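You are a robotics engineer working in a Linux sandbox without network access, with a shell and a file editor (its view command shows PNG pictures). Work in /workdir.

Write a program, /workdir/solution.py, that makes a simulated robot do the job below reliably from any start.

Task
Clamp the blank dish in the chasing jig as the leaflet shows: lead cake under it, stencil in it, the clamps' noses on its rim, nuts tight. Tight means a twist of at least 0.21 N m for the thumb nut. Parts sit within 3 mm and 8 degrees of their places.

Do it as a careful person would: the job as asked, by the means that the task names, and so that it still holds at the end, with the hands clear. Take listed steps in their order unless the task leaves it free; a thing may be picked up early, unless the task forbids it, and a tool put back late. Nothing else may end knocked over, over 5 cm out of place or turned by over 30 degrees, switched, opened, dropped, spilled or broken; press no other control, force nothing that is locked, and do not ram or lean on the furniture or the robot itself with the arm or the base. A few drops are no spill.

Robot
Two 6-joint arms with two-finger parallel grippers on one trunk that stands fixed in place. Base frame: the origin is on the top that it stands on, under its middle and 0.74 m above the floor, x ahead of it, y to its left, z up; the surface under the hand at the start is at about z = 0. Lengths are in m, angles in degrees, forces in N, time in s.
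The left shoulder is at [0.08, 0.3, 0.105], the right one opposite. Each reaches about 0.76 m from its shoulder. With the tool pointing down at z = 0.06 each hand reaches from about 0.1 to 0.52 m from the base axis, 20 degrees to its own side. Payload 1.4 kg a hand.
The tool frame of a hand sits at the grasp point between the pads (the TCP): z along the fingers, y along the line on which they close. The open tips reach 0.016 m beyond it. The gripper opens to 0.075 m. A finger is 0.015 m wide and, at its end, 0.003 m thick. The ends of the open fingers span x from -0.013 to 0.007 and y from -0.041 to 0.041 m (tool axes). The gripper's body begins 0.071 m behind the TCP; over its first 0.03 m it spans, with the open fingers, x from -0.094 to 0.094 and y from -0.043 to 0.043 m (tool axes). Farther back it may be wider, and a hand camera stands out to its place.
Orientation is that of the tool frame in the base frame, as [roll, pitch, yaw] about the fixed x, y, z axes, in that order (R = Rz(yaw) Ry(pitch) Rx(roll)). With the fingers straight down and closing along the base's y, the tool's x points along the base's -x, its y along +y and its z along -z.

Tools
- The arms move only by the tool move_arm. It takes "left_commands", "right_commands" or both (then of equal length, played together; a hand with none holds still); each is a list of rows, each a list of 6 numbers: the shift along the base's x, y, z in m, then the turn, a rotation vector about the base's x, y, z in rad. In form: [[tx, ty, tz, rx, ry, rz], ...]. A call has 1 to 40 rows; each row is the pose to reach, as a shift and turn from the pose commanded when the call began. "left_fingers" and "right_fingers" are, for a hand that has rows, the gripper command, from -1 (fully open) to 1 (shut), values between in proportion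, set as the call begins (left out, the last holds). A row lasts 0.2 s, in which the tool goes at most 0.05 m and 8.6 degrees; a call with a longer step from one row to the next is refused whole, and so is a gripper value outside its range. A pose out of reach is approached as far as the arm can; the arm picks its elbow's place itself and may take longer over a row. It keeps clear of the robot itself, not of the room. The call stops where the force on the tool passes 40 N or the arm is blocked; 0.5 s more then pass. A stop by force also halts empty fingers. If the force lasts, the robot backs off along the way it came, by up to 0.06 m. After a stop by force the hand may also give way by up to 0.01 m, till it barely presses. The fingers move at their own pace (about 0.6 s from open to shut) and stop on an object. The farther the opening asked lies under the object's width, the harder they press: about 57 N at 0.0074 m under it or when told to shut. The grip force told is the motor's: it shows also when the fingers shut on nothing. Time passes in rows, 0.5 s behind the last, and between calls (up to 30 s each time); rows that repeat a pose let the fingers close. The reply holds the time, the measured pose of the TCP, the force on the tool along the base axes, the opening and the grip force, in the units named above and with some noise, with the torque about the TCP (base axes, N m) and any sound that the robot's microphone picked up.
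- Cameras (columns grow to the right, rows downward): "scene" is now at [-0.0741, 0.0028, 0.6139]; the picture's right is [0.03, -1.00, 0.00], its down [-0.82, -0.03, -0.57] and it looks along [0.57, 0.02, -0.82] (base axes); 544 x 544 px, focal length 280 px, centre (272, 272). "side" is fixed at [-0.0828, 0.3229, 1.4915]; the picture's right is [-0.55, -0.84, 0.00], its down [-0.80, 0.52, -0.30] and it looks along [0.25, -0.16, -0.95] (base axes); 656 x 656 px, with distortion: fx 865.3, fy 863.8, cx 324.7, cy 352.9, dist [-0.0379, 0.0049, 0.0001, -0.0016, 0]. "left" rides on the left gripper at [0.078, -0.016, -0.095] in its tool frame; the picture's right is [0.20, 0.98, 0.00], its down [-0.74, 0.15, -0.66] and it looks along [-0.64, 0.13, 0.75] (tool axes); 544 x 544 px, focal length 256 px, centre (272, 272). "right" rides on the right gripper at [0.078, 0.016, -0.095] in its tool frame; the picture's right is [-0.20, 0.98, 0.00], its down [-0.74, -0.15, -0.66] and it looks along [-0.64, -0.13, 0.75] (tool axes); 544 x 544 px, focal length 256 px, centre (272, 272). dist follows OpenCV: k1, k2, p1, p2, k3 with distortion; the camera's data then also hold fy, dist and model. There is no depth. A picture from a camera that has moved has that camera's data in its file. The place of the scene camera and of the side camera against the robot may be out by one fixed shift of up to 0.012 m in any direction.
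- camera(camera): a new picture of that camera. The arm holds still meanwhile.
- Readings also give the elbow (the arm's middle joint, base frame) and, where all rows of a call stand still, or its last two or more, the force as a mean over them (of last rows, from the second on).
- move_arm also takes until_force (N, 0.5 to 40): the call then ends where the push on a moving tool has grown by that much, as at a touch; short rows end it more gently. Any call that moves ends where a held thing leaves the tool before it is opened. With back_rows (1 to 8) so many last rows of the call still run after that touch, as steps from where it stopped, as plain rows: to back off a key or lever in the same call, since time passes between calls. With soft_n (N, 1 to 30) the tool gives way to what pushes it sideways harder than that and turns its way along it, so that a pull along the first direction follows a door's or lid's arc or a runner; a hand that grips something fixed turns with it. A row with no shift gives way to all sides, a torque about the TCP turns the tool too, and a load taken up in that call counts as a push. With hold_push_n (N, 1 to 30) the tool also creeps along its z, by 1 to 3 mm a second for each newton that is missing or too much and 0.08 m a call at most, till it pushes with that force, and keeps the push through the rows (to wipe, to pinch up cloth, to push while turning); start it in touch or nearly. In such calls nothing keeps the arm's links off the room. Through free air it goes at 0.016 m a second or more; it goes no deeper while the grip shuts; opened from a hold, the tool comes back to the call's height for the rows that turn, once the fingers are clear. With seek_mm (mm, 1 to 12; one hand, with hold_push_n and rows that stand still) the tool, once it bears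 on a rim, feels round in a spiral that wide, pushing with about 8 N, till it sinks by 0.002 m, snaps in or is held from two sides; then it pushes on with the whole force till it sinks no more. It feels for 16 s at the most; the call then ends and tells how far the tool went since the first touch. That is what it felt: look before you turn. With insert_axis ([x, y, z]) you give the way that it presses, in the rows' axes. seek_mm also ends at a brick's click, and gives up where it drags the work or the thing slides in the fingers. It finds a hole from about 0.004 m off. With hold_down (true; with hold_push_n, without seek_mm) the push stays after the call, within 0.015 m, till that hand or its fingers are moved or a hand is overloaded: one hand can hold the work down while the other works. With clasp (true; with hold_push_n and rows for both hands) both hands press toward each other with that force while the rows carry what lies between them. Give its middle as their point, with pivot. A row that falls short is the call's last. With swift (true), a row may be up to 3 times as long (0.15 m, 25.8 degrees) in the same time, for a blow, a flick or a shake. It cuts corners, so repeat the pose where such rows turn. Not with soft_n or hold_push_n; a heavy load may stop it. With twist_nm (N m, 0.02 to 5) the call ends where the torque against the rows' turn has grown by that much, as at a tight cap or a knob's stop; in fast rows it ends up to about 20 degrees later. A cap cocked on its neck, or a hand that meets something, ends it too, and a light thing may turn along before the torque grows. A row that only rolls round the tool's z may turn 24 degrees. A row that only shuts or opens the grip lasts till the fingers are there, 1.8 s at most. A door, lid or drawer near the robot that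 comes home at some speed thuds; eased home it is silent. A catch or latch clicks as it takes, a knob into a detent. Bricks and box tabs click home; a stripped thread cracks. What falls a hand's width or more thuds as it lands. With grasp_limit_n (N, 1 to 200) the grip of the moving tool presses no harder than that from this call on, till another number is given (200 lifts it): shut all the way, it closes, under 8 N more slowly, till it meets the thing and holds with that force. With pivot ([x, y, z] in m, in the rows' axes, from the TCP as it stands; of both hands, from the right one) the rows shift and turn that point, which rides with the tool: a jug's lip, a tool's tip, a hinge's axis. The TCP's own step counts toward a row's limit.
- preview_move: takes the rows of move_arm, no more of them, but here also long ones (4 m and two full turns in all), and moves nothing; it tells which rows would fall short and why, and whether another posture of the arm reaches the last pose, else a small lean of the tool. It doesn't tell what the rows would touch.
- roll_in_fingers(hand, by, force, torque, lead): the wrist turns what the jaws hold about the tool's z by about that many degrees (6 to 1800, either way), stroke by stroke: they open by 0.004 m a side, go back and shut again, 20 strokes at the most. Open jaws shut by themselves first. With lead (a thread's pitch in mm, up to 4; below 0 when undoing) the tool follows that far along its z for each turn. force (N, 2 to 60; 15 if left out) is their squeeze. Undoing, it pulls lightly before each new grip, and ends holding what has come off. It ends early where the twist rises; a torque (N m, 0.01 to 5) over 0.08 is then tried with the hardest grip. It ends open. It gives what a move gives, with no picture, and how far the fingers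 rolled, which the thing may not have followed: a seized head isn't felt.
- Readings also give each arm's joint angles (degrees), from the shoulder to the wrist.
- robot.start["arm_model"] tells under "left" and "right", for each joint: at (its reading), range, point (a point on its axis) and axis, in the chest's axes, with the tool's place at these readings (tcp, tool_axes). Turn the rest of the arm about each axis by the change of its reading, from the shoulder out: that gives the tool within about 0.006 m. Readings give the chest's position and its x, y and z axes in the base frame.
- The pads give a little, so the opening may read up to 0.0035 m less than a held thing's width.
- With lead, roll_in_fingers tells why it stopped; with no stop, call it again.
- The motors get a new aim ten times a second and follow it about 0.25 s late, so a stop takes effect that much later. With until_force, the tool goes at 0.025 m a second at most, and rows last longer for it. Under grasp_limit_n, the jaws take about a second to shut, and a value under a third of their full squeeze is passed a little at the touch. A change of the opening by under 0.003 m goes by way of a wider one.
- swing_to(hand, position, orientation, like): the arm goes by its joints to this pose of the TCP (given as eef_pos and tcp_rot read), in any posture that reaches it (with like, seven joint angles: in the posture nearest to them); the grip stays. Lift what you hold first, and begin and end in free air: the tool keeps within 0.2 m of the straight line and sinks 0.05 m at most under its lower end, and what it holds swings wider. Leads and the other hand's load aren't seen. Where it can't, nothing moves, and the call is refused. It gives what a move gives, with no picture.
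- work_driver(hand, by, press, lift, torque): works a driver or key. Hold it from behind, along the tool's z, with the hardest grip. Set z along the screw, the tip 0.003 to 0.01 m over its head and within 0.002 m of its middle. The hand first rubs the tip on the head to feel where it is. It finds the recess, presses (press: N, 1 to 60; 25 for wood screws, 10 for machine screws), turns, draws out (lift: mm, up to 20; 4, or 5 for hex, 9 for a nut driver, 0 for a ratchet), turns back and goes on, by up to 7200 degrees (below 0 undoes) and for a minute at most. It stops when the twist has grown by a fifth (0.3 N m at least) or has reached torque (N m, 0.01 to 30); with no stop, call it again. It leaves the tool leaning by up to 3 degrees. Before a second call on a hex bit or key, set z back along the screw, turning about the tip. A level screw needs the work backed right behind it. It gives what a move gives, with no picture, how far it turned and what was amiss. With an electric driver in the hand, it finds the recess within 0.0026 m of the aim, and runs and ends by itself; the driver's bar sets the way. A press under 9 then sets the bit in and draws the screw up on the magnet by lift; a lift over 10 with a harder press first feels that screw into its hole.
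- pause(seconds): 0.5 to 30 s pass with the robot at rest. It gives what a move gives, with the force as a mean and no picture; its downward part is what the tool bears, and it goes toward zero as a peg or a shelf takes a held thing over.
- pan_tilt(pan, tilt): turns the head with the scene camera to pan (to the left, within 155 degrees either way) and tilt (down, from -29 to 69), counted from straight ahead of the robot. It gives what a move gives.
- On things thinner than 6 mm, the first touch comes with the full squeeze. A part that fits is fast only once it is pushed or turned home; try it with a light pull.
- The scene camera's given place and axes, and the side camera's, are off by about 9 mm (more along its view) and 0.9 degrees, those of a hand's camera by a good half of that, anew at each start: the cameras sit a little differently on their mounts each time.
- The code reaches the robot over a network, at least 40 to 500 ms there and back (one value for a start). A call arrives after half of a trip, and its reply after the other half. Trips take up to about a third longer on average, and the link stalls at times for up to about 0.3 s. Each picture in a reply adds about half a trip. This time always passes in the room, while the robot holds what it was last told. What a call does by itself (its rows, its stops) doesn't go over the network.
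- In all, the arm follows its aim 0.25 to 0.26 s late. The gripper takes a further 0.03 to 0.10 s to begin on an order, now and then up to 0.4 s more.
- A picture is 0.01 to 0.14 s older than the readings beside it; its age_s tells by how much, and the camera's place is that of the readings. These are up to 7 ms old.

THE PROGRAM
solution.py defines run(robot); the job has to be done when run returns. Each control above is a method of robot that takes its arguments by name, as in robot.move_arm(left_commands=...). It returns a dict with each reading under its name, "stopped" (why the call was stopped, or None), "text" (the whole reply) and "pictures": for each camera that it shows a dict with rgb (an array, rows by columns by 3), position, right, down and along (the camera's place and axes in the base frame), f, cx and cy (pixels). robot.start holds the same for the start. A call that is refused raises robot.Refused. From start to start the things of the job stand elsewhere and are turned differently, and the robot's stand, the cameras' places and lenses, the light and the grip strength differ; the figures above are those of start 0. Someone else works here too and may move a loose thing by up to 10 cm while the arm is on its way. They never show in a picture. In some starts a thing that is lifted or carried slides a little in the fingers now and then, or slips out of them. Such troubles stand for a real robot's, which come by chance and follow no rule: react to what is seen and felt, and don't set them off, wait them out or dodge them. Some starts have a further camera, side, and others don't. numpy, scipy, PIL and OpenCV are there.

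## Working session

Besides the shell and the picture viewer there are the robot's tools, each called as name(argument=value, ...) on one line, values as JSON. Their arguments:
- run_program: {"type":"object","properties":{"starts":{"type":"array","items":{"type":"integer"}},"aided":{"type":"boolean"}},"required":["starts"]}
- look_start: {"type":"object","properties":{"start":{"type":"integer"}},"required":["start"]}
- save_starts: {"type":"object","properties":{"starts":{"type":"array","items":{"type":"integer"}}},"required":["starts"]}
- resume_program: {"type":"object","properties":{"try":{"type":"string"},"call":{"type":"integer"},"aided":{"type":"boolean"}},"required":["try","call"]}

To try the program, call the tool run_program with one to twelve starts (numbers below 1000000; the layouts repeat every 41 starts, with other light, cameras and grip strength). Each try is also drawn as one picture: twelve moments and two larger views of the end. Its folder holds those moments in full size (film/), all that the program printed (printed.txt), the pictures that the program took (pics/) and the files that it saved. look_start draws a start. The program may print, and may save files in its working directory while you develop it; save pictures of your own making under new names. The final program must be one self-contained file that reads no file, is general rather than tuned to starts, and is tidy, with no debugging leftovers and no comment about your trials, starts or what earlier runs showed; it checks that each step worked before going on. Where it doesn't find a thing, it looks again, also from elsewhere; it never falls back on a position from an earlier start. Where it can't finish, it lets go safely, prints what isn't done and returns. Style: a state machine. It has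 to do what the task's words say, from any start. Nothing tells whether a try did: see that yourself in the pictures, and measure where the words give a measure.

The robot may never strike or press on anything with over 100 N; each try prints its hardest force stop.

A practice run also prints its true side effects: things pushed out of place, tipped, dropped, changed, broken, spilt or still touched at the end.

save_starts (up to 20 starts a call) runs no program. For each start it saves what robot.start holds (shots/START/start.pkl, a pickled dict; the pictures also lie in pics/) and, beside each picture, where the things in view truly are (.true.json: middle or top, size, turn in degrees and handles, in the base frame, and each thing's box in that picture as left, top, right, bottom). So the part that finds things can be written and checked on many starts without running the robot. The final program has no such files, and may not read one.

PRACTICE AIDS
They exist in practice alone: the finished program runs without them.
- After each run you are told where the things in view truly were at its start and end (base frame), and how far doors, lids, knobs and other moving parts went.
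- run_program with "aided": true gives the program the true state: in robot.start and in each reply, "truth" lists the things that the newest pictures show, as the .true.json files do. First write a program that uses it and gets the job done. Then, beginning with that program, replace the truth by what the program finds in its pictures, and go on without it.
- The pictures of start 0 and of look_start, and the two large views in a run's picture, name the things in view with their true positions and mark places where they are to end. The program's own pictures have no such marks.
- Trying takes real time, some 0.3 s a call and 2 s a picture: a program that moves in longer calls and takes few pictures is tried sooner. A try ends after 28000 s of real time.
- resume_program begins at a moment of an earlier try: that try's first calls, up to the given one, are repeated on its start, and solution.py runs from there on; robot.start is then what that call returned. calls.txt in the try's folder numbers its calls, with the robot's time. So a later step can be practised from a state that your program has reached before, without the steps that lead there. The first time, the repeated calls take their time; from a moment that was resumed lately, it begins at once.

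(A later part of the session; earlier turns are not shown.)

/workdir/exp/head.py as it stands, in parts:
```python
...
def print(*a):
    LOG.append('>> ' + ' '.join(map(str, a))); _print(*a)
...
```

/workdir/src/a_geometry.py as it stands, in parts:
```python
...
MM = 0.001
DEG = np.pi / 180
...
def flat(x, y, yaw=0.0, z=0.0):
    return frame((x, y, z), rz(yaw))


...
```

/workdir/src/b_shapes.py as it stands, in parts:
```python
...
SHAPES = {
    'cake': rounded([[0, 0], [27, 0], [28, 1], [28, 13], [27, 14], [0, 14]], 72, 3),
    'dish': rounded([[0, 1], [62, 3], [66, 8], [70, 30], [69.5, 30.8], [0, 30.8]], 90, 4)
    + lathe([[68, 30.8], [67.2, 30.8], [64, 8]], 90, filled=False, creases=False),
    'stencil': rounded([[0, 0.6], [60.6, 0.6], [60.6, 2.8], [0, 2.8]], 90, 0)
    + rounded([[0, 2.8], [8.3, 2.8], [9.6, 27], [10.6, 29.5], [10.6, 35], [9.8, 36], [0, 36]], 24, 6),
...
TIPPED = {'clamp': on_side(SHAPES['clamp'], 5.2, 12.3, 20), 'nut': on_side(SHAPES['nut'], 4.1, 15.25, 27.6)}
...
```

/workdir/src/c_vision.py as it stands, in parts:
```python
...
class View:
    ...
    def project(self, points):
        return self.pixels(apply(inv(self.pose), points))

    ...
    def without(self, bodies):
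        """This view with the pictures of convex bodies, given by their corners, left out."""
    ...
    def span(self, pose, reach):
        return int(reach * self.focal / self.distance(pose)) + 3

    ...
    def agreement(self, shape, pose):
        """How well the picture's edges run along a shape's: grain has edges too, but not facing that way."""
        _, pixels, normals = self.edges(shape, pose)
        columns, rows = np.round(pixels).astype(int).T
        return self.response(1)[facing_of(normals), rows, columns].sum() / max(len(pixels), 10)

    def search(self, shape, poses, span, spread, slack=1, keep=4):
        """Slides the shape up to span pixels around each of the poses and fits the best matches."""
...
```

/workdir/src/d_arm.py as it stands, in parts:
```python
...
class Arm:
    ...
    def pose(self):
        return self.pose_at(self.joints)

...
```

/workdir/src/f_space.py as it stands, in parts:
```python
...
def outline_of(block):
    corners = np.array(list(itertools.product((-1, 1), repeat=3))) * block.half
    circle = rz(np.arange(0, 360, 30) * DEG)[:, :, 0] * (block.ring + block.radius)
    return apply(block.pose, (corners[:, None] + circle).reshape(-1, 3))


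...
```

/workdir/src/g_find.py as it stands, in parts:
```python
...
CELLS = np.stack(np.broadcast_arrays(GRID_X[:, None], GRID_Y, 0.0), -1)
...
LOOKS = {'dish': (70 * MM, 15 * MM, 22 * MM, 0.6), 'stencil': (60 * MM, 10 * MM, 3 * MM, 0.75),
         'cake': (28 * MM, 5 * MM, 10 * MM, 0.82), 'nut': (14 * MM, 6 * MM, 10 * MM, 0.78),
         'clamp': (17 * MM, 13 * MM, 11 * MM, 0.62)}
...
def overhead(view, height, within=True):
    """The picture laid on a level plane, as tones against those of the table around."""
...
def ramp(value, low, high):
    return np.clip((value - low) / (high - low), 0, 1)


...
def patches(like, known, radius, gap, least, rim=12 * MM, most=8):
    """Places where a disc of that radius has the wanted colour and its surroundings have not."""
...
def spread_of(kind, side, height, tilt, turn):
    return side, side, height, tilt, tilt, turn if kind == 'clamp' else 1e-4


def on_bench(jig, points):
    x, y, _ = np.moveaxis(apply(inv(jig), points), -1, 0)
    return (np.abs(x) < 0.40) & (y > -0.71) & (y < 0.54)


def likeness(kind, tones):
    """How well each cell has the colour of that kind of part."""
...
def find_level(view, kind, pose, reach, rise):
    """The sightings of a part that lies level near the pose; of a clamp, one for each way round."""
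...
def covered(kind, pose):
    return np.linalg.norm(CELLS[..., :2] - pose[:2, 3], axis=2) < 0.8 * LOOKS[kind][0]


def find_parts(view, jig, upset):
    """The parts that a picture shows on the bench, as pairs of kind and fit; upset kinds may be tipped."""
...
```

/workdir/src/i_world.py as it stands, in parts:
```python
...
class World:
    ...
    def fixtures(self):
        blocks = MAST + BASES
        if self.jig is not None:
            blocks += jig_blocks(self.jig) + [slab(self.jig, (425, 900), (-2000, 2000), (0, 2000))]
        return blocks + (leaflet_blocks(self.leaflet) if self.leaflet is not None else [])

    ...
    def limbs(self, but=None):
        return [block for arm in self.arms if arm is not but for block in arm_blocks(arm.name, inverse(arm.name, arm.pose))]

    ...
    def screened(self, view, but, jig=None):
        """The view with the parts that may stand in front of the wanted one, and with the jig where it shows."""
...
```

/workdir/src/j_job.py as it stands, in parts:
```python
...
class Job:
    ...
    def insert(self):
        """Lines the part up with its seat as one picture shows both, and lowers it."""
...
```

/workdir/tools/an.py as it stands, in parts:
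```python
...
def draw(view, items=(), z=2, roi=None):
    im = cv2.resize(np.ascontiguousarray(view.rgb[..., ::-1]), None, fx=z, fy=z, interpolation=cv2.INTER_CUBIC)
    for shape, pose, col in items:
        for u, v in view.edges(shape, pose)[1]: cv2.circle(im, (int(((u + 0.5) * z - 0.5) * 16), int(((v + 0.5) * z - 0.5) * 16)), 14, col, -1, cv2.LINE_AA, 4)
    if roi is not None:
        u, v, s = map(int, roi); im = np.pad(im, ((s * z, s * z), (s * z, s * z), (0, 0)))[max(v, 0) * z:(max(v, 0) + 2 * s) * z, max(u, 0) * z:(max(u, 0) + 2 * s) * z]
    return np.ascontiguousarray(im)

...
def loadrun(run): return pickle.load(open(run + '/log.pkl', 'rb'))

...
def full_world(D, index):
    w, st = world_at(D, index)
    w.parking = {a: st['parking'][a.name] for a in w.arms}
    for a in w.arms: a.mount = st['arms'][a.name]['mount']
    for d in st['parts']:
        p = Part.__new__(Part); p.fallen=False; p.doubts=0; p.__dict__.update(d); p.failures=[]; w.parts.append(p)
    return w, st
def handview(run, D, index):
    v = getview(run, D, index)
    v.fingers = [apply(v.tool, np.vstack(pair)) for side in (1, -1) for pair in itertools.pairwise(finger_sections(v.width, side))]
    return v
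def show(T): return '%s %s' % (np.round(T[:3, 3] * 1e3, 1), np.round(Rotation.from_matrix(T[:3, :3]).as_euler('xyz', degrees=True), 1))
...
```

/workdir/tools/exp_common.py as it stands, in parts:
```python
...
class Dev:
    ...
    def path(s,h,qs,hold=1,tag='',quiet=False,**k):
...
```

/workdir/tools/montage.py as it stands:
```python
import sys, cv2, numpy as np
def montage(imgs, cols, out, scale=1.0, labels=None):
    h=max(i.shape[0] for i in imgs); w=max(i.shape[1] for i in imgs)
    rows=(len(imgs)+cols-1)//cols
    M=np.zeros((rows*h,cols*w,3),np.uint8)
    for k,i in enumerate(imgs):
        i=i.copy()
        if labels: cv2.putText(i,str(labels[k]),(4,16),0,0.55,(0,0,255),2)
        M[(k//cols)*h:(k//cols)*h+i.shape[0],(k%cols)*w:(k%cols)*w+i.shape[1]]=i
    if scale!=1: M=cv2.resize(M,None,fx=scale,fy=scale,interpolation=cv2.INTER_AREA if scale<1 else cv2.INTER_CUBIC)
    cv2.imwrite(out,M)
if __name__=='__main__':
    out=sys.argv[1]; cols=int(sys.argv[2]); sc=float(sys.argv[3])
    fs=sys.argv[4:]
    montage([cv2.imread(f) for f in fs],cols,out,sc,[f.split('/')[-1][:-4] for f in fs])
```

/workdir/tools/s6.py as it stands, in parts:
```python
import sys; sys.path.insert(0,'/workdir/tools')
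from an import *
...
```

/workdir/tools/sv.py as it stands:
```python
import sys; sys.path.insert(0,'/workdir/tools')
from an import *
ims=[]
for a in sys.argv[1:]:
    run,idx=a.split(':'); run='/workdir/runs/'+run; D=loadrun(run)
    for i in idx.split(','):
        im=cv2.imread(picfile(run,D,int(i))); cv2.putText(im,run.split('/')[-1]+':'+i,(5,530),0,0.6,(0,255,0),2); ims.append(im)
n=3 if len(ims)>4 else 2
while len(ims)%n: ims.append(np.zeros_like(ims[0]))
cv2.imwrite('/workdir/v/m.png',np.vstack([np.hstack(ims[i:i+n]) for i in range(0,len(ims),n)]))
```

```bash
cd /workdir && export OMP_NUM_THREADS=1 OPENBLAS_NUM_THREADS=1 && python3 tools/sv.py 027_start19:34,315,319,321; cat src/c_vision.py
```

```text
# ---------------------------------------------------------------- pictures

Fit = namedtuple('Fit', 'pose quality count share weight')
NO_FIT = Fit(np.eye(4), 0.0, 0, 0.0, np.zeros((6, 6)))
FACINGS = 8


class View:
    """A picture with the pose of its camera, and what is known to stand in front of things."""

    def __init__(self, picture, pose=None):
        self.rgb = np.asarray(picture['rgb'])
        self.image = cv2.GaussianBlur(self.rgb.astype(np.float32), (0, 0), 0.6)
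        self.focal = picture['f']
        self.centre = np.array([picture['cx'], picture['cy']]) - 0.5
        self.pose = camera_pose(picture) if pose is None else pose
        self.blocked = np.zeros(self.rgb.shape[:2], bool)
        self.screens, self.fingers, self.responses = [], [], {}
        self.joints = self.tool = None

    def pixels(self, points):
        """Projects points given in the camera's frame."""
        return points[..., :2] / np.maximum(points[..., 2:], 1e-3) * self.focal + self.centre

    def project(self, points):
        return self.pixels(apply(inv(self.pose), points))

    def clear(self, pixels):
        size = np.array(self.blocked.shape[::-1])
        column, row = np.moveaxis(np.clip(np.round(pixels), 0, size - 1).astype(int), -1, 0)
        return ((pixels > 3) & (pixels < size - 4)).all(-1) & ~self.blocked[row, column]

    def without(self, bodies):
        """This view with the pictures of convex bodies, given by their corners, left out."""
        view, mask = copy.copy(self), self.blocked.astype(np.uint8)
        for corners in bodies + self.fingers:
            points = apply(inv(self.pose), corners)
            if np.any(points[:, 2] > 10 * MM):
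                points[:, 2] = np.maximum(points[:, 2], 10 * MM)
                outline = cv2.convexHull(np.clip(self.pixels(points), -9000, 9000).astype(np.int32))
                cv2.fillConvexPoly(mask, outline, 1)
                cv2.polylines(mask, [outline], True, 1, 3)
        view.blocked, view.responses = mask > 0, {}
        return view

    def distance(self, pose):
        return np.linalg.norm(self.pose[:3, 3] - pose[:3, 3])

    def span(self, pose, reach):
        return int(reach * self.focal / self.distance(pose)) + 3

    def edges(self, shape, pose):
        """The edge samples that should show: their points, pixels and normals in the picture."""
        local = inv(self.pose) @ pose
        rows = shape.seen_from(inv(local)[:3, 3])
        rows = rows[self.clear(self.pixels(apply(local, rows[:, :3])))]
        rows = rows[~hidden(apply(pose, rows[:, :3]), self.pose[:3, 3], self.screens, 1.0 * MM)]
        pixels = self.pixels(apply(local, rows[:, :3]))
        along = unit(self.pixels(apply(local, rows[:, :3] + 1e-4 * rows[:, 3:6])) - pixels)
        return rows[:, :3], pixels, along[:, ::-1] * [1, -1]

    def sample(self, pixels, image=None):
        pixels = pixels.astype(np.float32)
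        return cv2.remap(self.image if image is None else image, pixels[..., 0], pixels[..., 1],
                         cv2.INTER_CUBIC, borderMode=cv2.BORDER_REPLICATE)

    def nearest_edges(self, pixels, normals, reach):
        """Distance along each normal to the likeliest edge, and that edge's contrast."""
        steps = np.arange(-reach - 1, reach + 1.01, 0.5)
        lines = pixels[:, None] + steps[None, :, None] * normals[:, None]
        along = (normals[:, ::-1] * [1, -1])[:, None]
        profile = sum(self.sample(lines + offset * along) for offset in (-1.5, 0, 1.5)) / 3
        slope, steps = np.linalg.norm(profile[:, 2:] - profile[:, :-2], axis=2), steps[1:-1]
        inner = slope[:, 1:-1]
        score = ((inner >= slope[:, :-2]) & (inner > slope[:, 2:])) * np.sqrt(inner)
        score *= np.exp(-0.5 * (steps[1:-1] / (0.8 * reach)) ** 2)
        best, found = score.argmax(1) + 1, score.max(1) > 0
        before, peak, after = (slope[np.arange(len(pixels)), best + k] for k in (-1, 0, 1))
        distance = steps[best] + 0.25 * (before - after) / np.minimum(before - 2 * peak + after, -1e-6)
        return distance * found, peak * found

    def fit(self, shape, pose, spread, reaches=(6, 4, 3, 2, 2), prior=None):
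        """Moves a shape until its edges lie on those of the picture.

        spread says how far it may be from the prior pose, along and about its own axes.
        """
        prior, stiffness = pose if prior is None else prior, np.diag(1 / np.array(spread) ** 2)
        for reach in reaches:
            points, pixels, normals = self.edges(shape, pose)
            if len(points) < 10:
                return NO_FIT._replace(pose=pose)
            distance, contrast = self.nearest_edges(pixels, normals, reach)
            goal, trust = (pixels * normals).sum(1) + distance, np.clip(contrast / 16, 0, 1)
            for _ in range(4):
                local = inv(self.pose) @ pose
                seen = apply(local, points)
                error = goal - (self.pixels(seen) * normals).sum(1)
                rate = np.c_[normals, -(normals * seen[:, :2]).sum(1) / seen[:, 2]]
                rate = rate * self.focal / seen[:, 2:] @ local[:3, :3]
                rate = np.c_[rate, np.cross(points, rate)]
                say = trust / (1 + (error / (0.25 * reach)) ** 2)
                weight = rate.T @ (rate * say[:, None])
                pull = rate.T @ (say * error) - stiffness @ untwist(inv(prior) @ pose)
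                pose = pose @ twist(np.linalg.solve(weight + stiffness, pull))
        share = len(points) / max(len(shape.seen_from((inv(pose) @ self.pose)[:3, 3])), 1)
        close = np.abs(error) < max(0.8, 0.45 * MM * self.focal / self.distance(pose))
        return Fit(pose, float((trust * close).mean()), len(points), share, weight)

    def response(self, slack):
        """For each facing, how much an edge of that facing lies within slack of each pixel."""
        if slack not in self.responses:
            maps = edge_maps(self.image) * ~self.blocked
            disc = cv2.getStructuringElement(cv2.MORPH_ELLIPSE, (2 * slack + 1,) * 2)
            self.responses[slack] = np.array([cv2.blur(cv2.dilate(m, disc), (3, 3)) for m in maps])
        return self.responses[slack]

    def agreement(self, shape, pose):
        """How well the picture's edges run along a shape's: grain has edges too, but not facing that way."""
        _, pixels, normals = self.edges(shape, pose)
        columns, rows = np.round(pixels).astype(int).T
        return self.response(1)[facing_of(normals), rows, columns].sum() / max(len(pixels), 10)

    def search(self, shape, poses, span, spread, slack=1, keep=4):
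        """Slides the shape up to span pixels around each of the poses and fits the best matches."""
        maps = np.pad(self.response(slack), ((0, 0), (span, span), (span, span)))
        stride, found = max(slack, 1), []
        for pose in poses:
            points, pixels, normals = self.edges(shape, pose)
            if len(points) < 10:
                continue
            thin = slice(None, None, len(points) // 200 + 1)
            score = np.mean([maps[k, v:v + 2 * span + 1:stride, u:u + 2 * span + 1:stride] for (u, v), k
                             in zip(np.round(pixels[thin]).astype(int), facing_of(normals[thin]))], axis=0)
            for row, column in zip(*np.nonzero(score == ndimage.maximum_filter(score, 7))):
                found.append((score[row, column], pose, points.mean(0), np.array([column, row]) * stride - span))
        fits = []
        for _, pose, middle, slide in sorted(found, key=lambda f: -f[0])[:keep]:
            start = self.slid(pose, middle, slide, spread)
            fits.append(self.fit(shape, start, spread, (3 * slack + 2, 2 * slack + 2, 3, 2, 2), prior=pose))
        return best_of(fits + [NO_FIT._replace(pose=poses[0])])

    def hunt(self, shape, pose, span, spread, enough):
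        """Searches from random poses within the spread, and again around the best match, till it is good."""
        best = self.search(shape, [pose], span, spread, 1 + (span > 20))
        for scale in (0.8, 0.5, 0.8, 0.3):
            if best.quality < enough:
                around = pose if scale > 0.6 else best.pose
                seeds = [around @ twist(x) for x in RANDOM.normal(size=(40, 6)) * spread * scale]
                best = best_of([best, self.search(shape, seeds, span, spread, 1 + (span * scale > 20), 8)])
        return best

    def slid(self, pose, point, slide, spread):
        """The likeliest pose in which the given point of a body shows so many pixels away."""
        goal, variance = self.project(apply(pose, point)) + slide, np.array(spread) ** 2
        for _ in range(3):
            here = self.project(apply(pose, point))
            rate = np.array([self.project(apply(pose @ twist(step), point)) - here
                             for step in 1e-5 * np.eye(6)]).T / 1e-5
            pose = pose @ twist(variance * (rate.T @ np.linalg.solve(rate * variance @ rate.T + 0.1 * np.eye(2),
                                                                     goal - here)))
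        return pose


def best_of(fits):
    return max(fits, key=lambda fit: fit.quality * min(fit.share, 0.5), default=NO_FIT)


def camera_pose(picture):
    axes = np.array([picture['right'], picture['down'], picture['along']], float).T
    return frame(picture['position'], Rotation.from_matrix(axes).as_matrix())


def facing_of(normals):
    return np.round(np.arctan2(normals[:, 1], normals[:, 0]) / np.pi * FACINGS).astype(int) % FACINGS


def edge_maps(image, contrast=8.0):
    """Edge strength from 0 to 1, for each direction in which an edge may face."""
    dx, dy = (cv2.Sobel(image, cv2.CV_32F, *order) / 8 for order in ((1, 0), (0, 1)))
    xx, yy, xy = (dx * dx).sum(2), (dy * dy).sum(2), (dx * dy).sum(2)
    strength, facing = np.sqrt(xx + yy), 0.5 * np.arctan2(2 * xy, xx - yy)
    strength = strength ** 2 / (strength ** 2 + contrast ** 2)
    return np.array([strength * np.cos(facing - k * np.pi / FACINGS) ** 8 for k in range(FACINGS)], np.float32)
```

View /workdir/v/m.png

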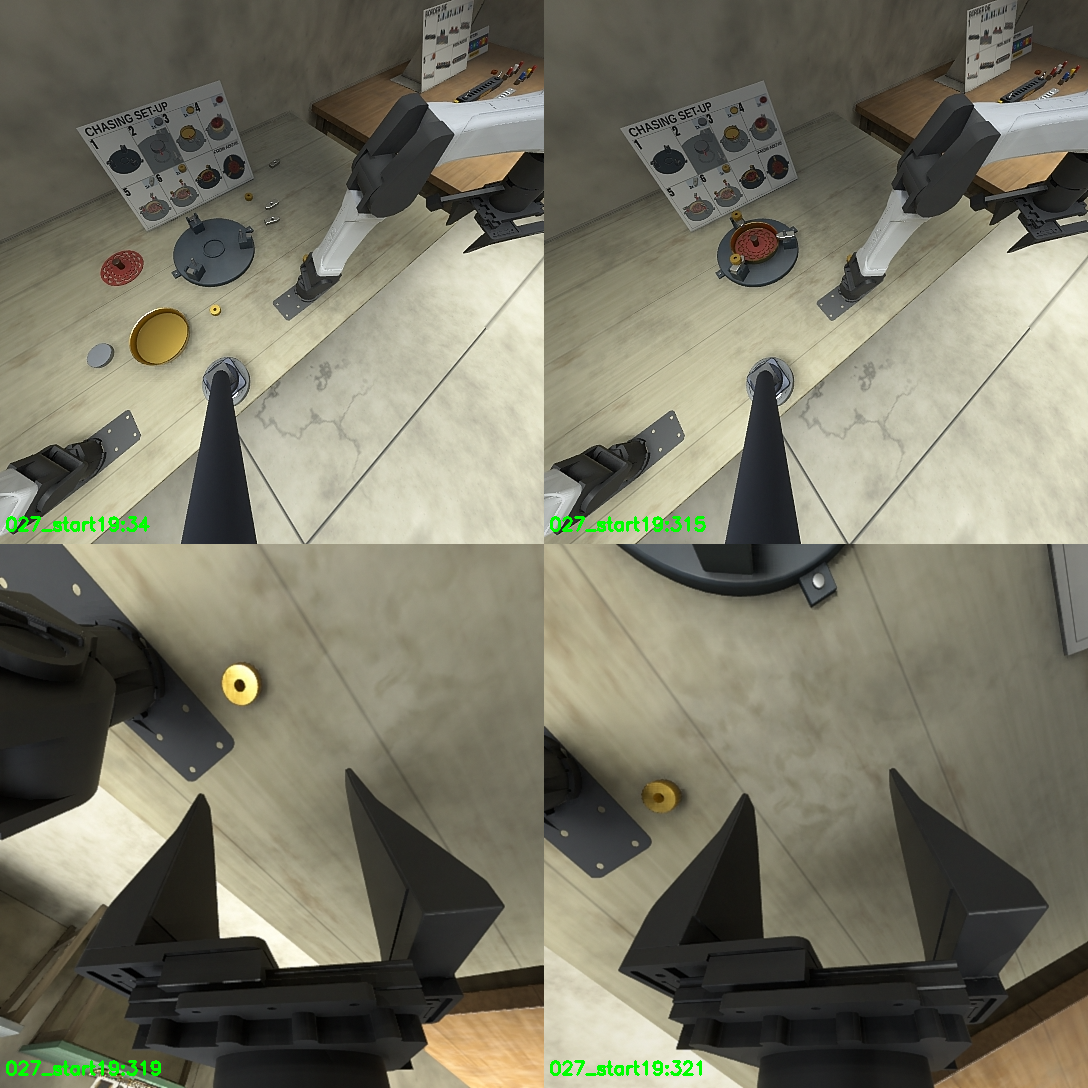

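```bash
cd /workdir && export OMP_NUM_THREADS=1 OPENBLAS_NUM_THREADS=1 && tail -12 tools/an.py; cat src/f_space.py | head -75; grep -n "def look" -A22 src/d_arm.py; ls -d runs/*start19
```

```text
    w, st = world_at(D, index)
    w.parking = {a: st['parking'][a.name] for a in w.arms}
    for a in w.arms: a.mount = st['arms'][a.name]['mount']
    for d in st['parts']:
        p = Part.__new__(Part); p.fallen=False; p.doubts=0; p.__dict__.update(d); p.failures=[]; w.parts.append(p)
    return w, st
def handview(run, D, index):
    v = getview(run, D, index)
    v.fingers = [apply(v.tool, np.vstack(pair)) for side in (1, -1) for pair in itertools.pairwise(finger_sections(v.width, side))]
    return v
def show(T): return '%s %s' % (np.round(T[:3, 3] * 1e3, 1), np.round(Rotation.from_matrix(T[:3, :3]).as_euler('xyz', degrees=True), 1))
S.show = show
# ---------------------------------------------------------------- obstacles

Block = namedtuple('Block', 'pose half ring radius')


def slab(pose, xs, ys, zs):
    """A box between the given limits in mm."""
    low, high = np.array([xs, ys, zs]).T * MM
    return Block(pose @ frame((low + high) / 2), (high - low) / 2, 0.0, 0.0)


def drum(pose, radius, zs, ring=0):
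    """An upright cylinder; with ring, a tube of that radius whose wall is twice radius thick."""
    return slab(pose, (0, 0), (0, 0), zs)._replace(ring=ring * MM, radius=radius * MM)


def outline_of(block):
    corners = np.array(list(itertools.product((-1, 1), repeat=3))) * block.half
    circle = rz(np.arange(0, 360, 30) * DEG)[:, :, 0] * (block.ring + block.radius)
    return apply(block.pose, (corners[:, None] + circle).reshape(-1, 3))


def gaps(blocks, points):
    """The distance from each point to the nearest of the blocks."""
    into = np.array([inv(block.pose)[:3] for block in blocks], np.float32)
    sizes = np.array([[*block.half, block.ring, block.radius] for block in blocks], np.float32)
    local = points.astype(np.float32) @ into[:, :, :3].reshape(-1, 3).T + into[:, :, 3].ravel()
    beyond = np.abs(local.reshape(*points.shape[:-1], -1, 3)) - sizes[:, :3]
    side = np.sqrt(np.maximum(beyond[..., 0], 0) ** 2 + np.maximum(beyond[..., 1], 0) ** 2)
    side, height = np.abs(side - sizes[:, 3]) - sizes[:, 4], beyond[..., 2]
    return np.where((side > 0) & (height > 0), np.sqrt(side ** 2 + height ** 2), np.maximum(side, height)).min(-1)


def base_blocks(name):
    base = flat(*base_of(name)[:2])
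    return [slab(base, (-37, 37), (-101, 101), (0, 20)), drum(base, 42, (0, 70)), drum(base, 56, (70, 145))]


def jig_blocks(jig):
    blocks = [drum(jig, 122, (0, 14)), drum(jig, 34, (0, 16)), slab(jig, (-12, 12), (-141, 141), (0, 10))]
    for turn in (0, 120, 240):
        post = jig @ flat(0, 0, turn * DEG)
        blocks += [slab(post, (79, 116), (-17, 17), (0, 51)), slab(post, (102, 116.5), (-17, 17), (51, 63)),
                   drum(post @ flat(STUD_CIRCLE, 0), 3, (51, 86))]
    return blocks


def leaflet_blocks(leaflet):
    board = leaflet @ frame((-96.5 * MM, 0, 0), ry(29 * DEG))
    return [slab(board, (-8, 25), (-222, 222), (0, 312)), slab(leaflet, (-20, 105), (-222, 222), (0, 130))]


def part_blocks(kind, pose):
    return {'cake': [drum(pose, 28, (0, 14))],
            'dish': [drum(pose, 3, (0, 31), ring=67), drum(pose, 64, (0, 8))],
            'stencil': [drum(pose, 60.5, (0, 2)), drum(pose, 11, (0, 36))],
            'clamp': [slab(pose, (-26, 25), (-10, 10), (0, 12))],
            'nut': [drum(pose, 14, (0, 15))]}[kind]


def arm_blocks(name, q):
    shoulder, elbow, forearm, _, tool = link_frames(name, q)
    return [drum(shoulder, 38, (-30, 220)), drum(elbow @ frame(axes=rx(90 * DEG)), 50, (-48, 48)),
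            slab(elbow, (-100, -22), (-45, 45), (-30, 285)), slab(forearm, (-92, 38), (-38, 38), (0, 112)),
            drum(tool @ frame((-44 * MM, 0, 0)), 42, (-180, -100)), slab(tool, (-96, 8), (-62, 62), (-105, -45)),
            slab(tool, (-60, 8), (-52, 52), (-45, 16)), slab(tool, (8, 100), (-34, 34), (-130, -80))]


MAST = [drum(np.eye(4), 60, (0, 34)), drum(np.eye(4), 48, (34, 85)), drum(frame(axes=ry(-5.5 * DEG)), 28, (85, 520))]
HEAD = drum(frame(axes=ry(-5.5 * DEG)), 110, (520, 700))
BASES = base_blocks('left') + base_blocks('right')
SELF_MARGIN = 12 * MM


class Space:
302:    def look(self):
303-        """A picture of the hand camera, with the gripper masked out."""
304-        picture = self.link.picture(self.name)
305-        if self.mount_quality < 0.85 and self.width > 0.9 * FULL_OPENING:
306-            self.measure_mount(picture)
307-        view = View(picture, self.pose @ self.mount)
308-        view.joints, view.tool = self.joints, self.pose
309-        view.blocked[GRIPPER_ROW:] = True
310-        view.screens = fingers_shape(self.width).moved(view.tool).solids
311-        view.fingers = [apply(view.tool, np.vstack(pair)) for side in (1, -1)
312-                        for pair in itertools.pairwise(finger_sections(self.width, side))]
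313-        view.index = len(self.link.log) - 1  #DEV
314-        VIEWS.append(dict(index=view.index, name=self.name, joints=view.joints, pose=view.pose, mount=self.mount, width=self.width, errors=self.errors.copy(), t=self.link.readings['t']))  #DEV
315-        return view
316-
317-    def measure_mount(self, picture):
318-        """Finds how the camera sits on the hand from how it sees the fingers."""
319-        view = View(picture, np.eye(4))
320-        view.blocked[GRIPPER_ROW:] = True
321-        shape, nominal = fingers_shape(self.width), inv(MOUNTS[self.name])
322-        spread = (5 * MM,) * 3 + (0.25 * DEG,) * 3
323-        for x, y in itertools.product((-4 * MM, 0, 4 * MM), repeat=2):
324-            fit = view.fit(shape, nominal @ frame((x, y, 0)), spread, (10, 6, 4, 3, 2, 2), nominal)
runs/017_start19
runs/020_start19
runs/025_start19
runs/027_start19
```

```bash
cd /workdir && cat src/b_shapes.py
```

```text
# ---------------------------------------------------------------- shapes

class Shape:
    """Edge samples of a body, and the convex solids that may hide them.

    A row holds a point, the edge's direction, the normals of the two faces that meet
    there, and whether the edge also shows where it is no outline.
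    """

    def __init__(self, rows=(), solids=()):
        self.rows = np.reshape(np.asarray(rows, float), (-1, 13))
        self.solids = list(solids)

    def __add__(self, other):
        return Shape(np.vstack([self.rows, other.rows]), self.solids + other.solids)

    def moved(self, pose):
        axes, rows = pose[:3, :3], self.rows.copy()
        rows[:, :12] = (rows[:, :12].reshape(-1, 3) @ axes.T).reshape(-1, 12)
        rows[:, :3] += pose[:3, 3]
        normals = [s[:, :3] @ axes.T for s in self.solids]
        return Shape(rows, [np.c_[n, s[:, 3] - n @ pose[:3, 3]] for n, s in zip(normals, self.solids)])

    def seen_from(self, eye):
        rows = self.rows
        sight = eye - rows[:, :3]
        first, second = (rows[:, 6:9] * sight).sum(1) > 0, (rows[:, 9:12] * sight).sum(1) > 0
        rows = rows[(first != second) | (first & second & (rows[:, 12] > 0))]
        return rows[~hidden(rows[:, :3], eye, self.solids)]


def hidden(points, eye, solids, swell=-0.2 * MM):
    """Tells for each point whether one of the solids lies between it and the eye."""
    out = np.zeros(len(points), bool)
    length = np.linalg.norm(eye - points, axis=1)
    rays = (eye - points) / length[:, None]
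    for faces in solids:
        height, rate = points @ faces[:, :3].T + faces[:, 3] - swell, rays @ faces[:, :3].T
        reach = -height / np.where(np.abs(rate) < 1e-9, 1e-9, rate)
        enter = np.where(rate < 0, reach, -np.inf).max(1)
        leave = np.where(rate >= 0, reach, np.inf).min(1)
        out |= (leave > np.maximum(enter, 0) + 0.25 * MM) & (enter < length)
    return out


def solid(points):
    return np.unique(np.round(ConvexHull(points).equations, 7), axis=0)


def edge(a, b, first, second, count, crease=True):
    a, b = np.asarray(a, float), np.asarray(b, float)
    shares = 0.1 + 0.8 * (np.arange(count) + 0.5) / max(count, 1)
    return [np.r_[a + (b - a) * t, unit(b - a), first, second, crease] for t in shares]


def prism(outline, foot, top, counts, upright, foot_edges=True, bevel=0.1):
    """An upright prism over an anticlockwise outline, bevelled at its top; sizes in mm."""
    corners, foot, top, bevel = np.c_[outline, np.zeros(len(outline))] * MM, foot * MM, top * MM, bevel * MM
    sides = list(zip(corners, np.roll(corners, -1, 0)))
    normals = [unit(np.cross(b - a, UP)) for a, b in sides]
    rows, points = [], []
    for i, ((a, b), normal) in enumerate(zip(sides, normals)):
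        inner, outer = top * UP - bevel * normal, (top - bevel) * UP
        rows += edge(a + inner, b + inner, UP, unit(UP + normal), counts[i], False)
        rows += edge(a + outer, b + outer, unit(UP + normal), normal, counts[i])
        rows += edge(a + foot * UP, b + foot * UP, -UP, normal, counts[i] * foot_edges)
        rows += edge(a + foot * UP, a + top * UP, normals[i - 1], normal, upright)
        inset = bevel * (normal + normals[i - 1]) / (1 + normal @ normals[i - 1])
        points += [a + foot * UP, a + outer, a - inset + top * UP]
    return Shape(rows, [solid(points)])


def box(x0, x1, y0, y1, *rest):
    return prism([[x0, y0], [x1, y0], [x1, y1], [x0, y1]], *rest)


def lathe(profile, count, upright=0, filled=True, creases=True):
    """A body of revolution with a profile of (radius, height) points; sizes in mm."""
    def at(v, a):
        return np.array([v[0] * np.cos(a), v[0] * np.sin(a), v[1]])

    profile = np.array(profile) * MM
    steps = np.diff(profile, axis=0)
    normals = unit(np.c_[steps[:, 1], -steps[:, 0]])
    rows = [np.r_[at(profile[i], a), -np.sin(a), np.cos(a), 0, at(normals[i - 1], a), at(normals[i], a), creases]
            for i in range(1, len(profile) - 1) for a in np.arange(count) * 2 * np.pi / count]
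    for i, normal in enumerate(normals):
        if normal[0] > 0.9 and steps[i, 1] > 4 * MM:
            for a in np.arange(0, 360, 10) * DEG:
                rows += edge(at(profile[i], a), at(profile[i + 1], a),
                             at(normal, a - 5 * DEG), at(normal, a + 5 * DEG), upright, False)
    corners = [at(v, a) for v in profile for a in np.arange(0, 360, 18) * DEG]
    return Shape(rows, [solid(corners)] if filled else [])


def loft(near, far, count, cap=0):
    """The solid between two quadrilaterals, of which only the outline shows."""
    middle = np.vstack([near, far]).mean(0)
    normals, rows = [], []
    for i, j in zip(range(4), (1, 2, 3, 0)):
        normal = unit(np.cross(far[j] - near[i], far[i] - near[j]))
        normals.append(normal * np.sign(normal @ (near[i] + near[j] + far[i] + far[j] - 4 * middle)))
    for i, j in zip(range(4), (1, 2, 3, 0)):
        rows += edge(near[i], far[i], normals[i - 1], normals[i], count, False)
        rows += edge(near[i], near[j], UP, normals[i], cap, False)
    return Shape(rows, [solid(np.vstack([near, far]))])


# Cross-sections of a finger in mm: tool z, its two x and its two distances from the jaw.
FINGER = np.array([[14.33, 5.99, -6.15, 0.0, 2.81], [-12.3, 6.01, -29.03, 0.72, 7.53],
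                   [-52.0, 6.27, -65.02, 3.56, 23.91]])
TIP = FINGER[0][0] * MM


def finger_sections(width, side):
    return [np.array([[x * MM, side * (width / 2 + y * MM), z * MM]
                      for x, y in ((front, inner), (front, outer), (back, outer), (back, inner))])
            for z, front, back, inner, outer in FINGER]


def fingers_shape(width):
    shape = Shape()
    for side in (1, -1):
        tip, knee, root = finger_sections(width, side)
        shape += loft(tip, knee, 16, 4) + loft(knee, root, 16)
    return shape


PLATE_RADIUS, PLATE_TOP, STUD_CIRCLE = 122 * MM, 13.9 * MM, 88.2 * MM


def jig_shape():
    """The jig, with its x axis through the block that faces the leaflet."""
    shape = lathe([[0, 0], [122, 0], [122, 13.9], [0, 13.9]], 120)
    shape += lathe([[33.5, 13.9], [33.5, 19.3], [29.8, 19.3], [29.8, 13.9]], 40, filled=False)
    post = box(78.9, 116, -16.4, 16.4, 13.9, 50.6, [8] * 4, 8, False)
    post += box(102.4, 116, -10.7, 10.7, 50.6, 55.9, [5] * 4, 0, False)
    for y in (10.7, -16.9):
        post += box(102.4, 116.2, y, y + 6.2, 50.6, 62.9, [4, 1, 4, 1], 3, False)
    post += lathe([[2.9, 50.6], [2.9, 85], [1.9, 86], [0, 86]], 14, 10, creases=False).moved(flat(STUD_CIRCLE, 0))
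    lug = box(117, 140.2, -11.8, 11.8, 0, 6.2, [4, 5, 4, 0], 0)
    for piece, turns in ((post, (0, 120, 240)), (lug, (90, 270))):
        for turn in turns:
            shape += piece.moved(flat(0, 0, turn * DEG))
    return shape


def leaflet_shape():
    """The outline of the leaflet's board, which leans back along x."""
    corners = np.array([[-96.5, 210, 0], [-96.5, -210, 0], [50, -210, 265], [50, 210, 265]]) * MM
    face = unit(np.cross(corners[1] - corners[0], corners[2] - corners[1]))
    return Shape([row for a, b in zip(corners, np.roll(corners, -1, 0)) for row in edge(a, b, face, -face, 30)])


def bore(radius, top, count=20):
    return lathe([[radius + 1, top], [radius, top], [radius, top - 2]], count, filled=False)


def rounded(profile, count, upright):
    return lathe(profile, count, upright, creases=False)


def on_side(shape, radius, height, width):
    """A bored part as it lies when tipped, with its bore along y; sizes in mm."""
    shape = shape + bore(radius, height).moved(frame(height * MM * UP, rx(np.pi)))
    return shape.moved(frame(np.array([0, height, width]) * MM / 2, rx(np.pi / 2)))


def wall(section, pieces=18):
    """The convex pieces of a ring with the given cross-section in mm."""
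    step = 2 * np.pi / pieces
    points = np.array([(radius, 0, height) for radius, height in section]) * MM
    return [solid(np.vstack([points @ rz(k * step), points @ rz((k + 1) * step)])) for k in range(pieces)]


JIG, LEAFLET = jig_shape(), leaflet_shape()
SHAPES = {
    'cake': rounded([[0, 0], [27, 0], [28, 1], [28, 13], [27, 14], [0, 14]], 72, 3),
    'dish': rounded([[0, 1], [62, 3], [66, 8], [70, 30], [69.5, 30.8], [0, 30.8]], 90, 4)
    + lathe([[68, 30.8], [67.2, 30.8], [64, 8]], 90, filled=False, creases=False),
    'stencil': rounded([[0, 0.6], [60.6, 0.6], [60.6, 2.8], [0, 2.8]], 90, 0)
    + rounded([[0, 2.8], [8.3, 2.8], [9.6, 27], [10.6, 29.5], [10.6, 35], [9.8, 36], [0, 36]], 24, 6),
    'clamp': prism([[24.5, -4.1], [24.5, 4.1], [12.3, 10], [-26.15, 10], [-26.15, -10], [12.3, -10]],
                   -0.25, 12.3, [4, 6, 14, 8, 14, 6], 3, bevel=0.8) + bore(5.2, 12.3),
    'nut': rounded([[0, 0], [12.4, 0], [13.9, 1.5], [13.9, 14], [12.65, 15.25], [0, 15.25]], 48, 4) + bore(4.1, 15.25),
}
# Seen from straight above, a nut shows mostly its gleaming top.
NUT_TOP = rounded([[0, 15], [12.9, 15], [12.9, 15.25], [0, 15.25]], 48, 0) + bore(4.1, 15.25)
TIPPED = {'clamp': on_side(SHAPES['clamp'], 5.2, 12.3, 20), 'nut': on_side(SHAPES['nut'], 4.1, 15.25, 27.6)}
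# What of each part hides other things: the dish is hollow.
SCREENS = {**SHAPES, 'dish': Shape(solids=rounded([[0, 1], [62, 3], [64, 6.5], [0, 6.5]], 0, 0).solids
                                   + wall([(63, 3), (66.5, 8), (70.5, 30.8), (67.7, 30.8), (64.5, 8)]))}
```

```bash
cd /workdir && export OMP_NUM_THREADS=1 OPENBLAS_NUM_THREADS=1 && grep -n -E "nu\(|plan nut" runs/025_start19/notes.txt | cut -c1-220 | head; cat > /tmp/q2.py <<'P'
import sys; sys.path.insert(0,'/workdir/tools')
from an import *
run='/workdir/runs/027_start19'; D=loadrun(run)
ims=[]
for i in (319,321):
    w,st=full_world(D,i); v=handview(run,D,i); arm=[a for a in w.arms if a.name==v.name][0]
    vv=v.without([outline_of(b) for b in w.fixtures()+w.limbs(arm)])
    print(i,[(k,show(f.pose),f.quality) for k,f in find_parts(vv,w.jig,set())])
    radius,gap,height,least=LOOKS['nut']; eye=v.pose[:3,3]
    within = on_bench(w.jig, CELLS) & (np.linalg.norm((CELLS - eye)[..., :2], axis=2) < 2.4 * eye[2])
    t=overhead(vv,height,within); like=likeness('nut',t); pl=patches(like,t.known,radius,gap,0.2); print(pl)
    for p in pl:
        fit=vv.search(SHAPES['nut'],[flat(*p)],vv.span(flat(*p),6*MM+.25*radius),spread_of('nut',15*MM,1*MM,.5*DEG,15*DEG))
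        print(show(fit.pose),fit.quality,fit.share,least*(1-0.25*ramp(vv.span(fit.pose,radius),22,42)),vv.span(fit.pose,radius),(like*t.known)[covered('nut',fit.pose)].mean(), vv.agreement(SHAPES['nut'],fit.pose))
        print([(round(s.score,2),round(s.fit.quality,2),show(s.fit.pose)) for s in find_level(vv,'nut',flat(*p),10*MM,1*MM)])
    v2=copy.copy(vv); v2.rgb=(vv.rgb*np.where(vv.blocked,0.5,1)[...,None]).astype(np.uint8)
    ims.append(draw(v2,[(SHAPES['nut'],fit.pose,(0,0,255))],3,(*v.project(np.array([.133,-.368,0])),80)))
run='/workdir/runs/027_start2'; D=loadrun(run)
for i in (226,265):
    w,st=full_world(D,i); v=handview(run,D,i)
    part=min(w.parts,key=lambda p:np.linalg.norm(p.pose[:2,3]-[.297,-.421]))
    vv=w.screened(v,part); place=part.pose[:2,3]; reach=35*MM
    print([(round(s.score,2),round(s.fit.quality,2),show(s.fit.pose)) for s in find_level(vv,'clamp',part.pose,reach,1*MM)])
    poses = [flat(*place, turn * DEG, 0) for turn in range(0, 360, 10)]
    fit = vv.search(TIPPED['clamp'], poses, vv.span(poses[0], reach), (reach, reach, 1 * MM, 0.7 * DEG, 0.7 * DEG, 15 * DEG), keep=8)
    print(show(fit.pose),fit.quality,fit.share,vv.agreement(TIPPED['clamp'],fit.pose), w.upset)
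    ims.append(draw(vv,[(TIPPED['clamp'],fit.pose,(0,0,255))],4,(*v.project(np.array([.297,-.421,0.01])),60)))
cv2.imwrite('v/m.png',np.vstack([np.hstack(ims[:2]),np.hstack(ims[2:])]))
P
python3 /tmp/q2.py
```

```text
20:36 t136 ca(245,207 q1.00) cl(317,-383 q0.85) cl(373,-424 q0.87) cl(540,-576 q0.80) di(189,70 q0.95) nu(166,-68 q0.91) nu(454,-385 q1.00) st(456,75 q1.00)
187:234 t587 plan nut right [167.2 -71.7  18.7] [-180.   10. -105.] 1.3 0.0263 False
221:267 t648 plan nut right [ 450.7 -383.7   17.8] [180.   0. 165.] 1.1 0.0263 False
313:363 t909 nu(133,-366 q0.87)
316:363 t909 plan nut right [ 136.4 -366.1   18.4] [-180.  -40. -180.] 31.5 0.0263 False
323:369 t929 plan nut right [ 136.1 -366.5   18.4] [-180.  -40. -180.] 33.1 0.0263 False
330:375 t944 plan nut right [ 136.9 -366.6   18.4] [-180.  -40.  180.] 34.6 0.0263 False
319 []
[]Traceback (most recent call last):
  File "/tmp/q2.py", line 17, in <module>
    ims.append(draw(v2,[(SHAPES['nut'],fit.pose,(0,0,255))],3,(*v.project(np.array([.133,-.368,0])),80)))
                                       ^^^
NameError: name 'fit' is not defined. Did you mean: 'Fit'?
```

View /workdir/v/m.png

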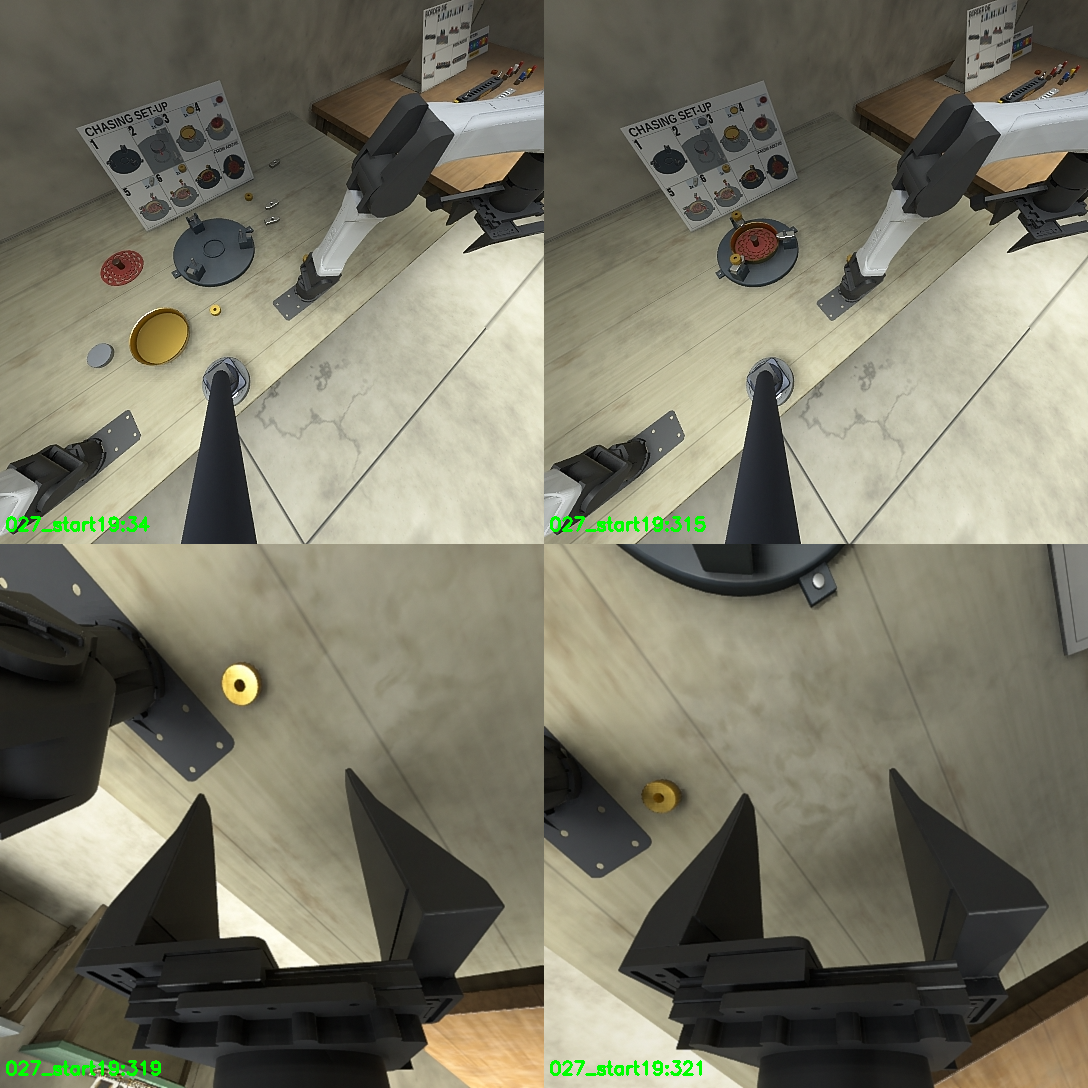

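```bash
cd /workdir && export OMP_NUM_THREADS=1 OPENBLAS_NUM_THREADS=1 && sed -i 's/ims.append(draw(v2,\[(SHAPES\[.nut.\],fit.pose,(0,0,255))\],3/ims.append(draw(v2,[],3/' /tmp/q2.py && python3 /tmp/q2.py
```

```text
319 []
[]
321 []
[(np.float64(0.13250000000000045), np.float64(-0.3650000000000124))]
[ 132.3 -364.3   -0.3] [-0.  0. -0.] 0.7724288105964661 1.0 0.78 16 1.0 0.76163405
[(np.float32(0.76), 0.76, '[ 132.3 -364.3   -0.3] [-0.  0. -0.]')]
[(0.0, 0.0, '[ 333.3 -268.2   25.5] [ 0.  0. -0.]')]
[ 333.3 -268.2    0. ] [0. 0. 0.] 0.0 0.0 0.0 set()
[(0.0, 0.0, '[ 333.3 -268.2   25.5] [ 0.  0. -0.]')]
[ 333.3 -268.2    0. ] [0. 0. 0.] 0.0 0.0 0.0 set()
```

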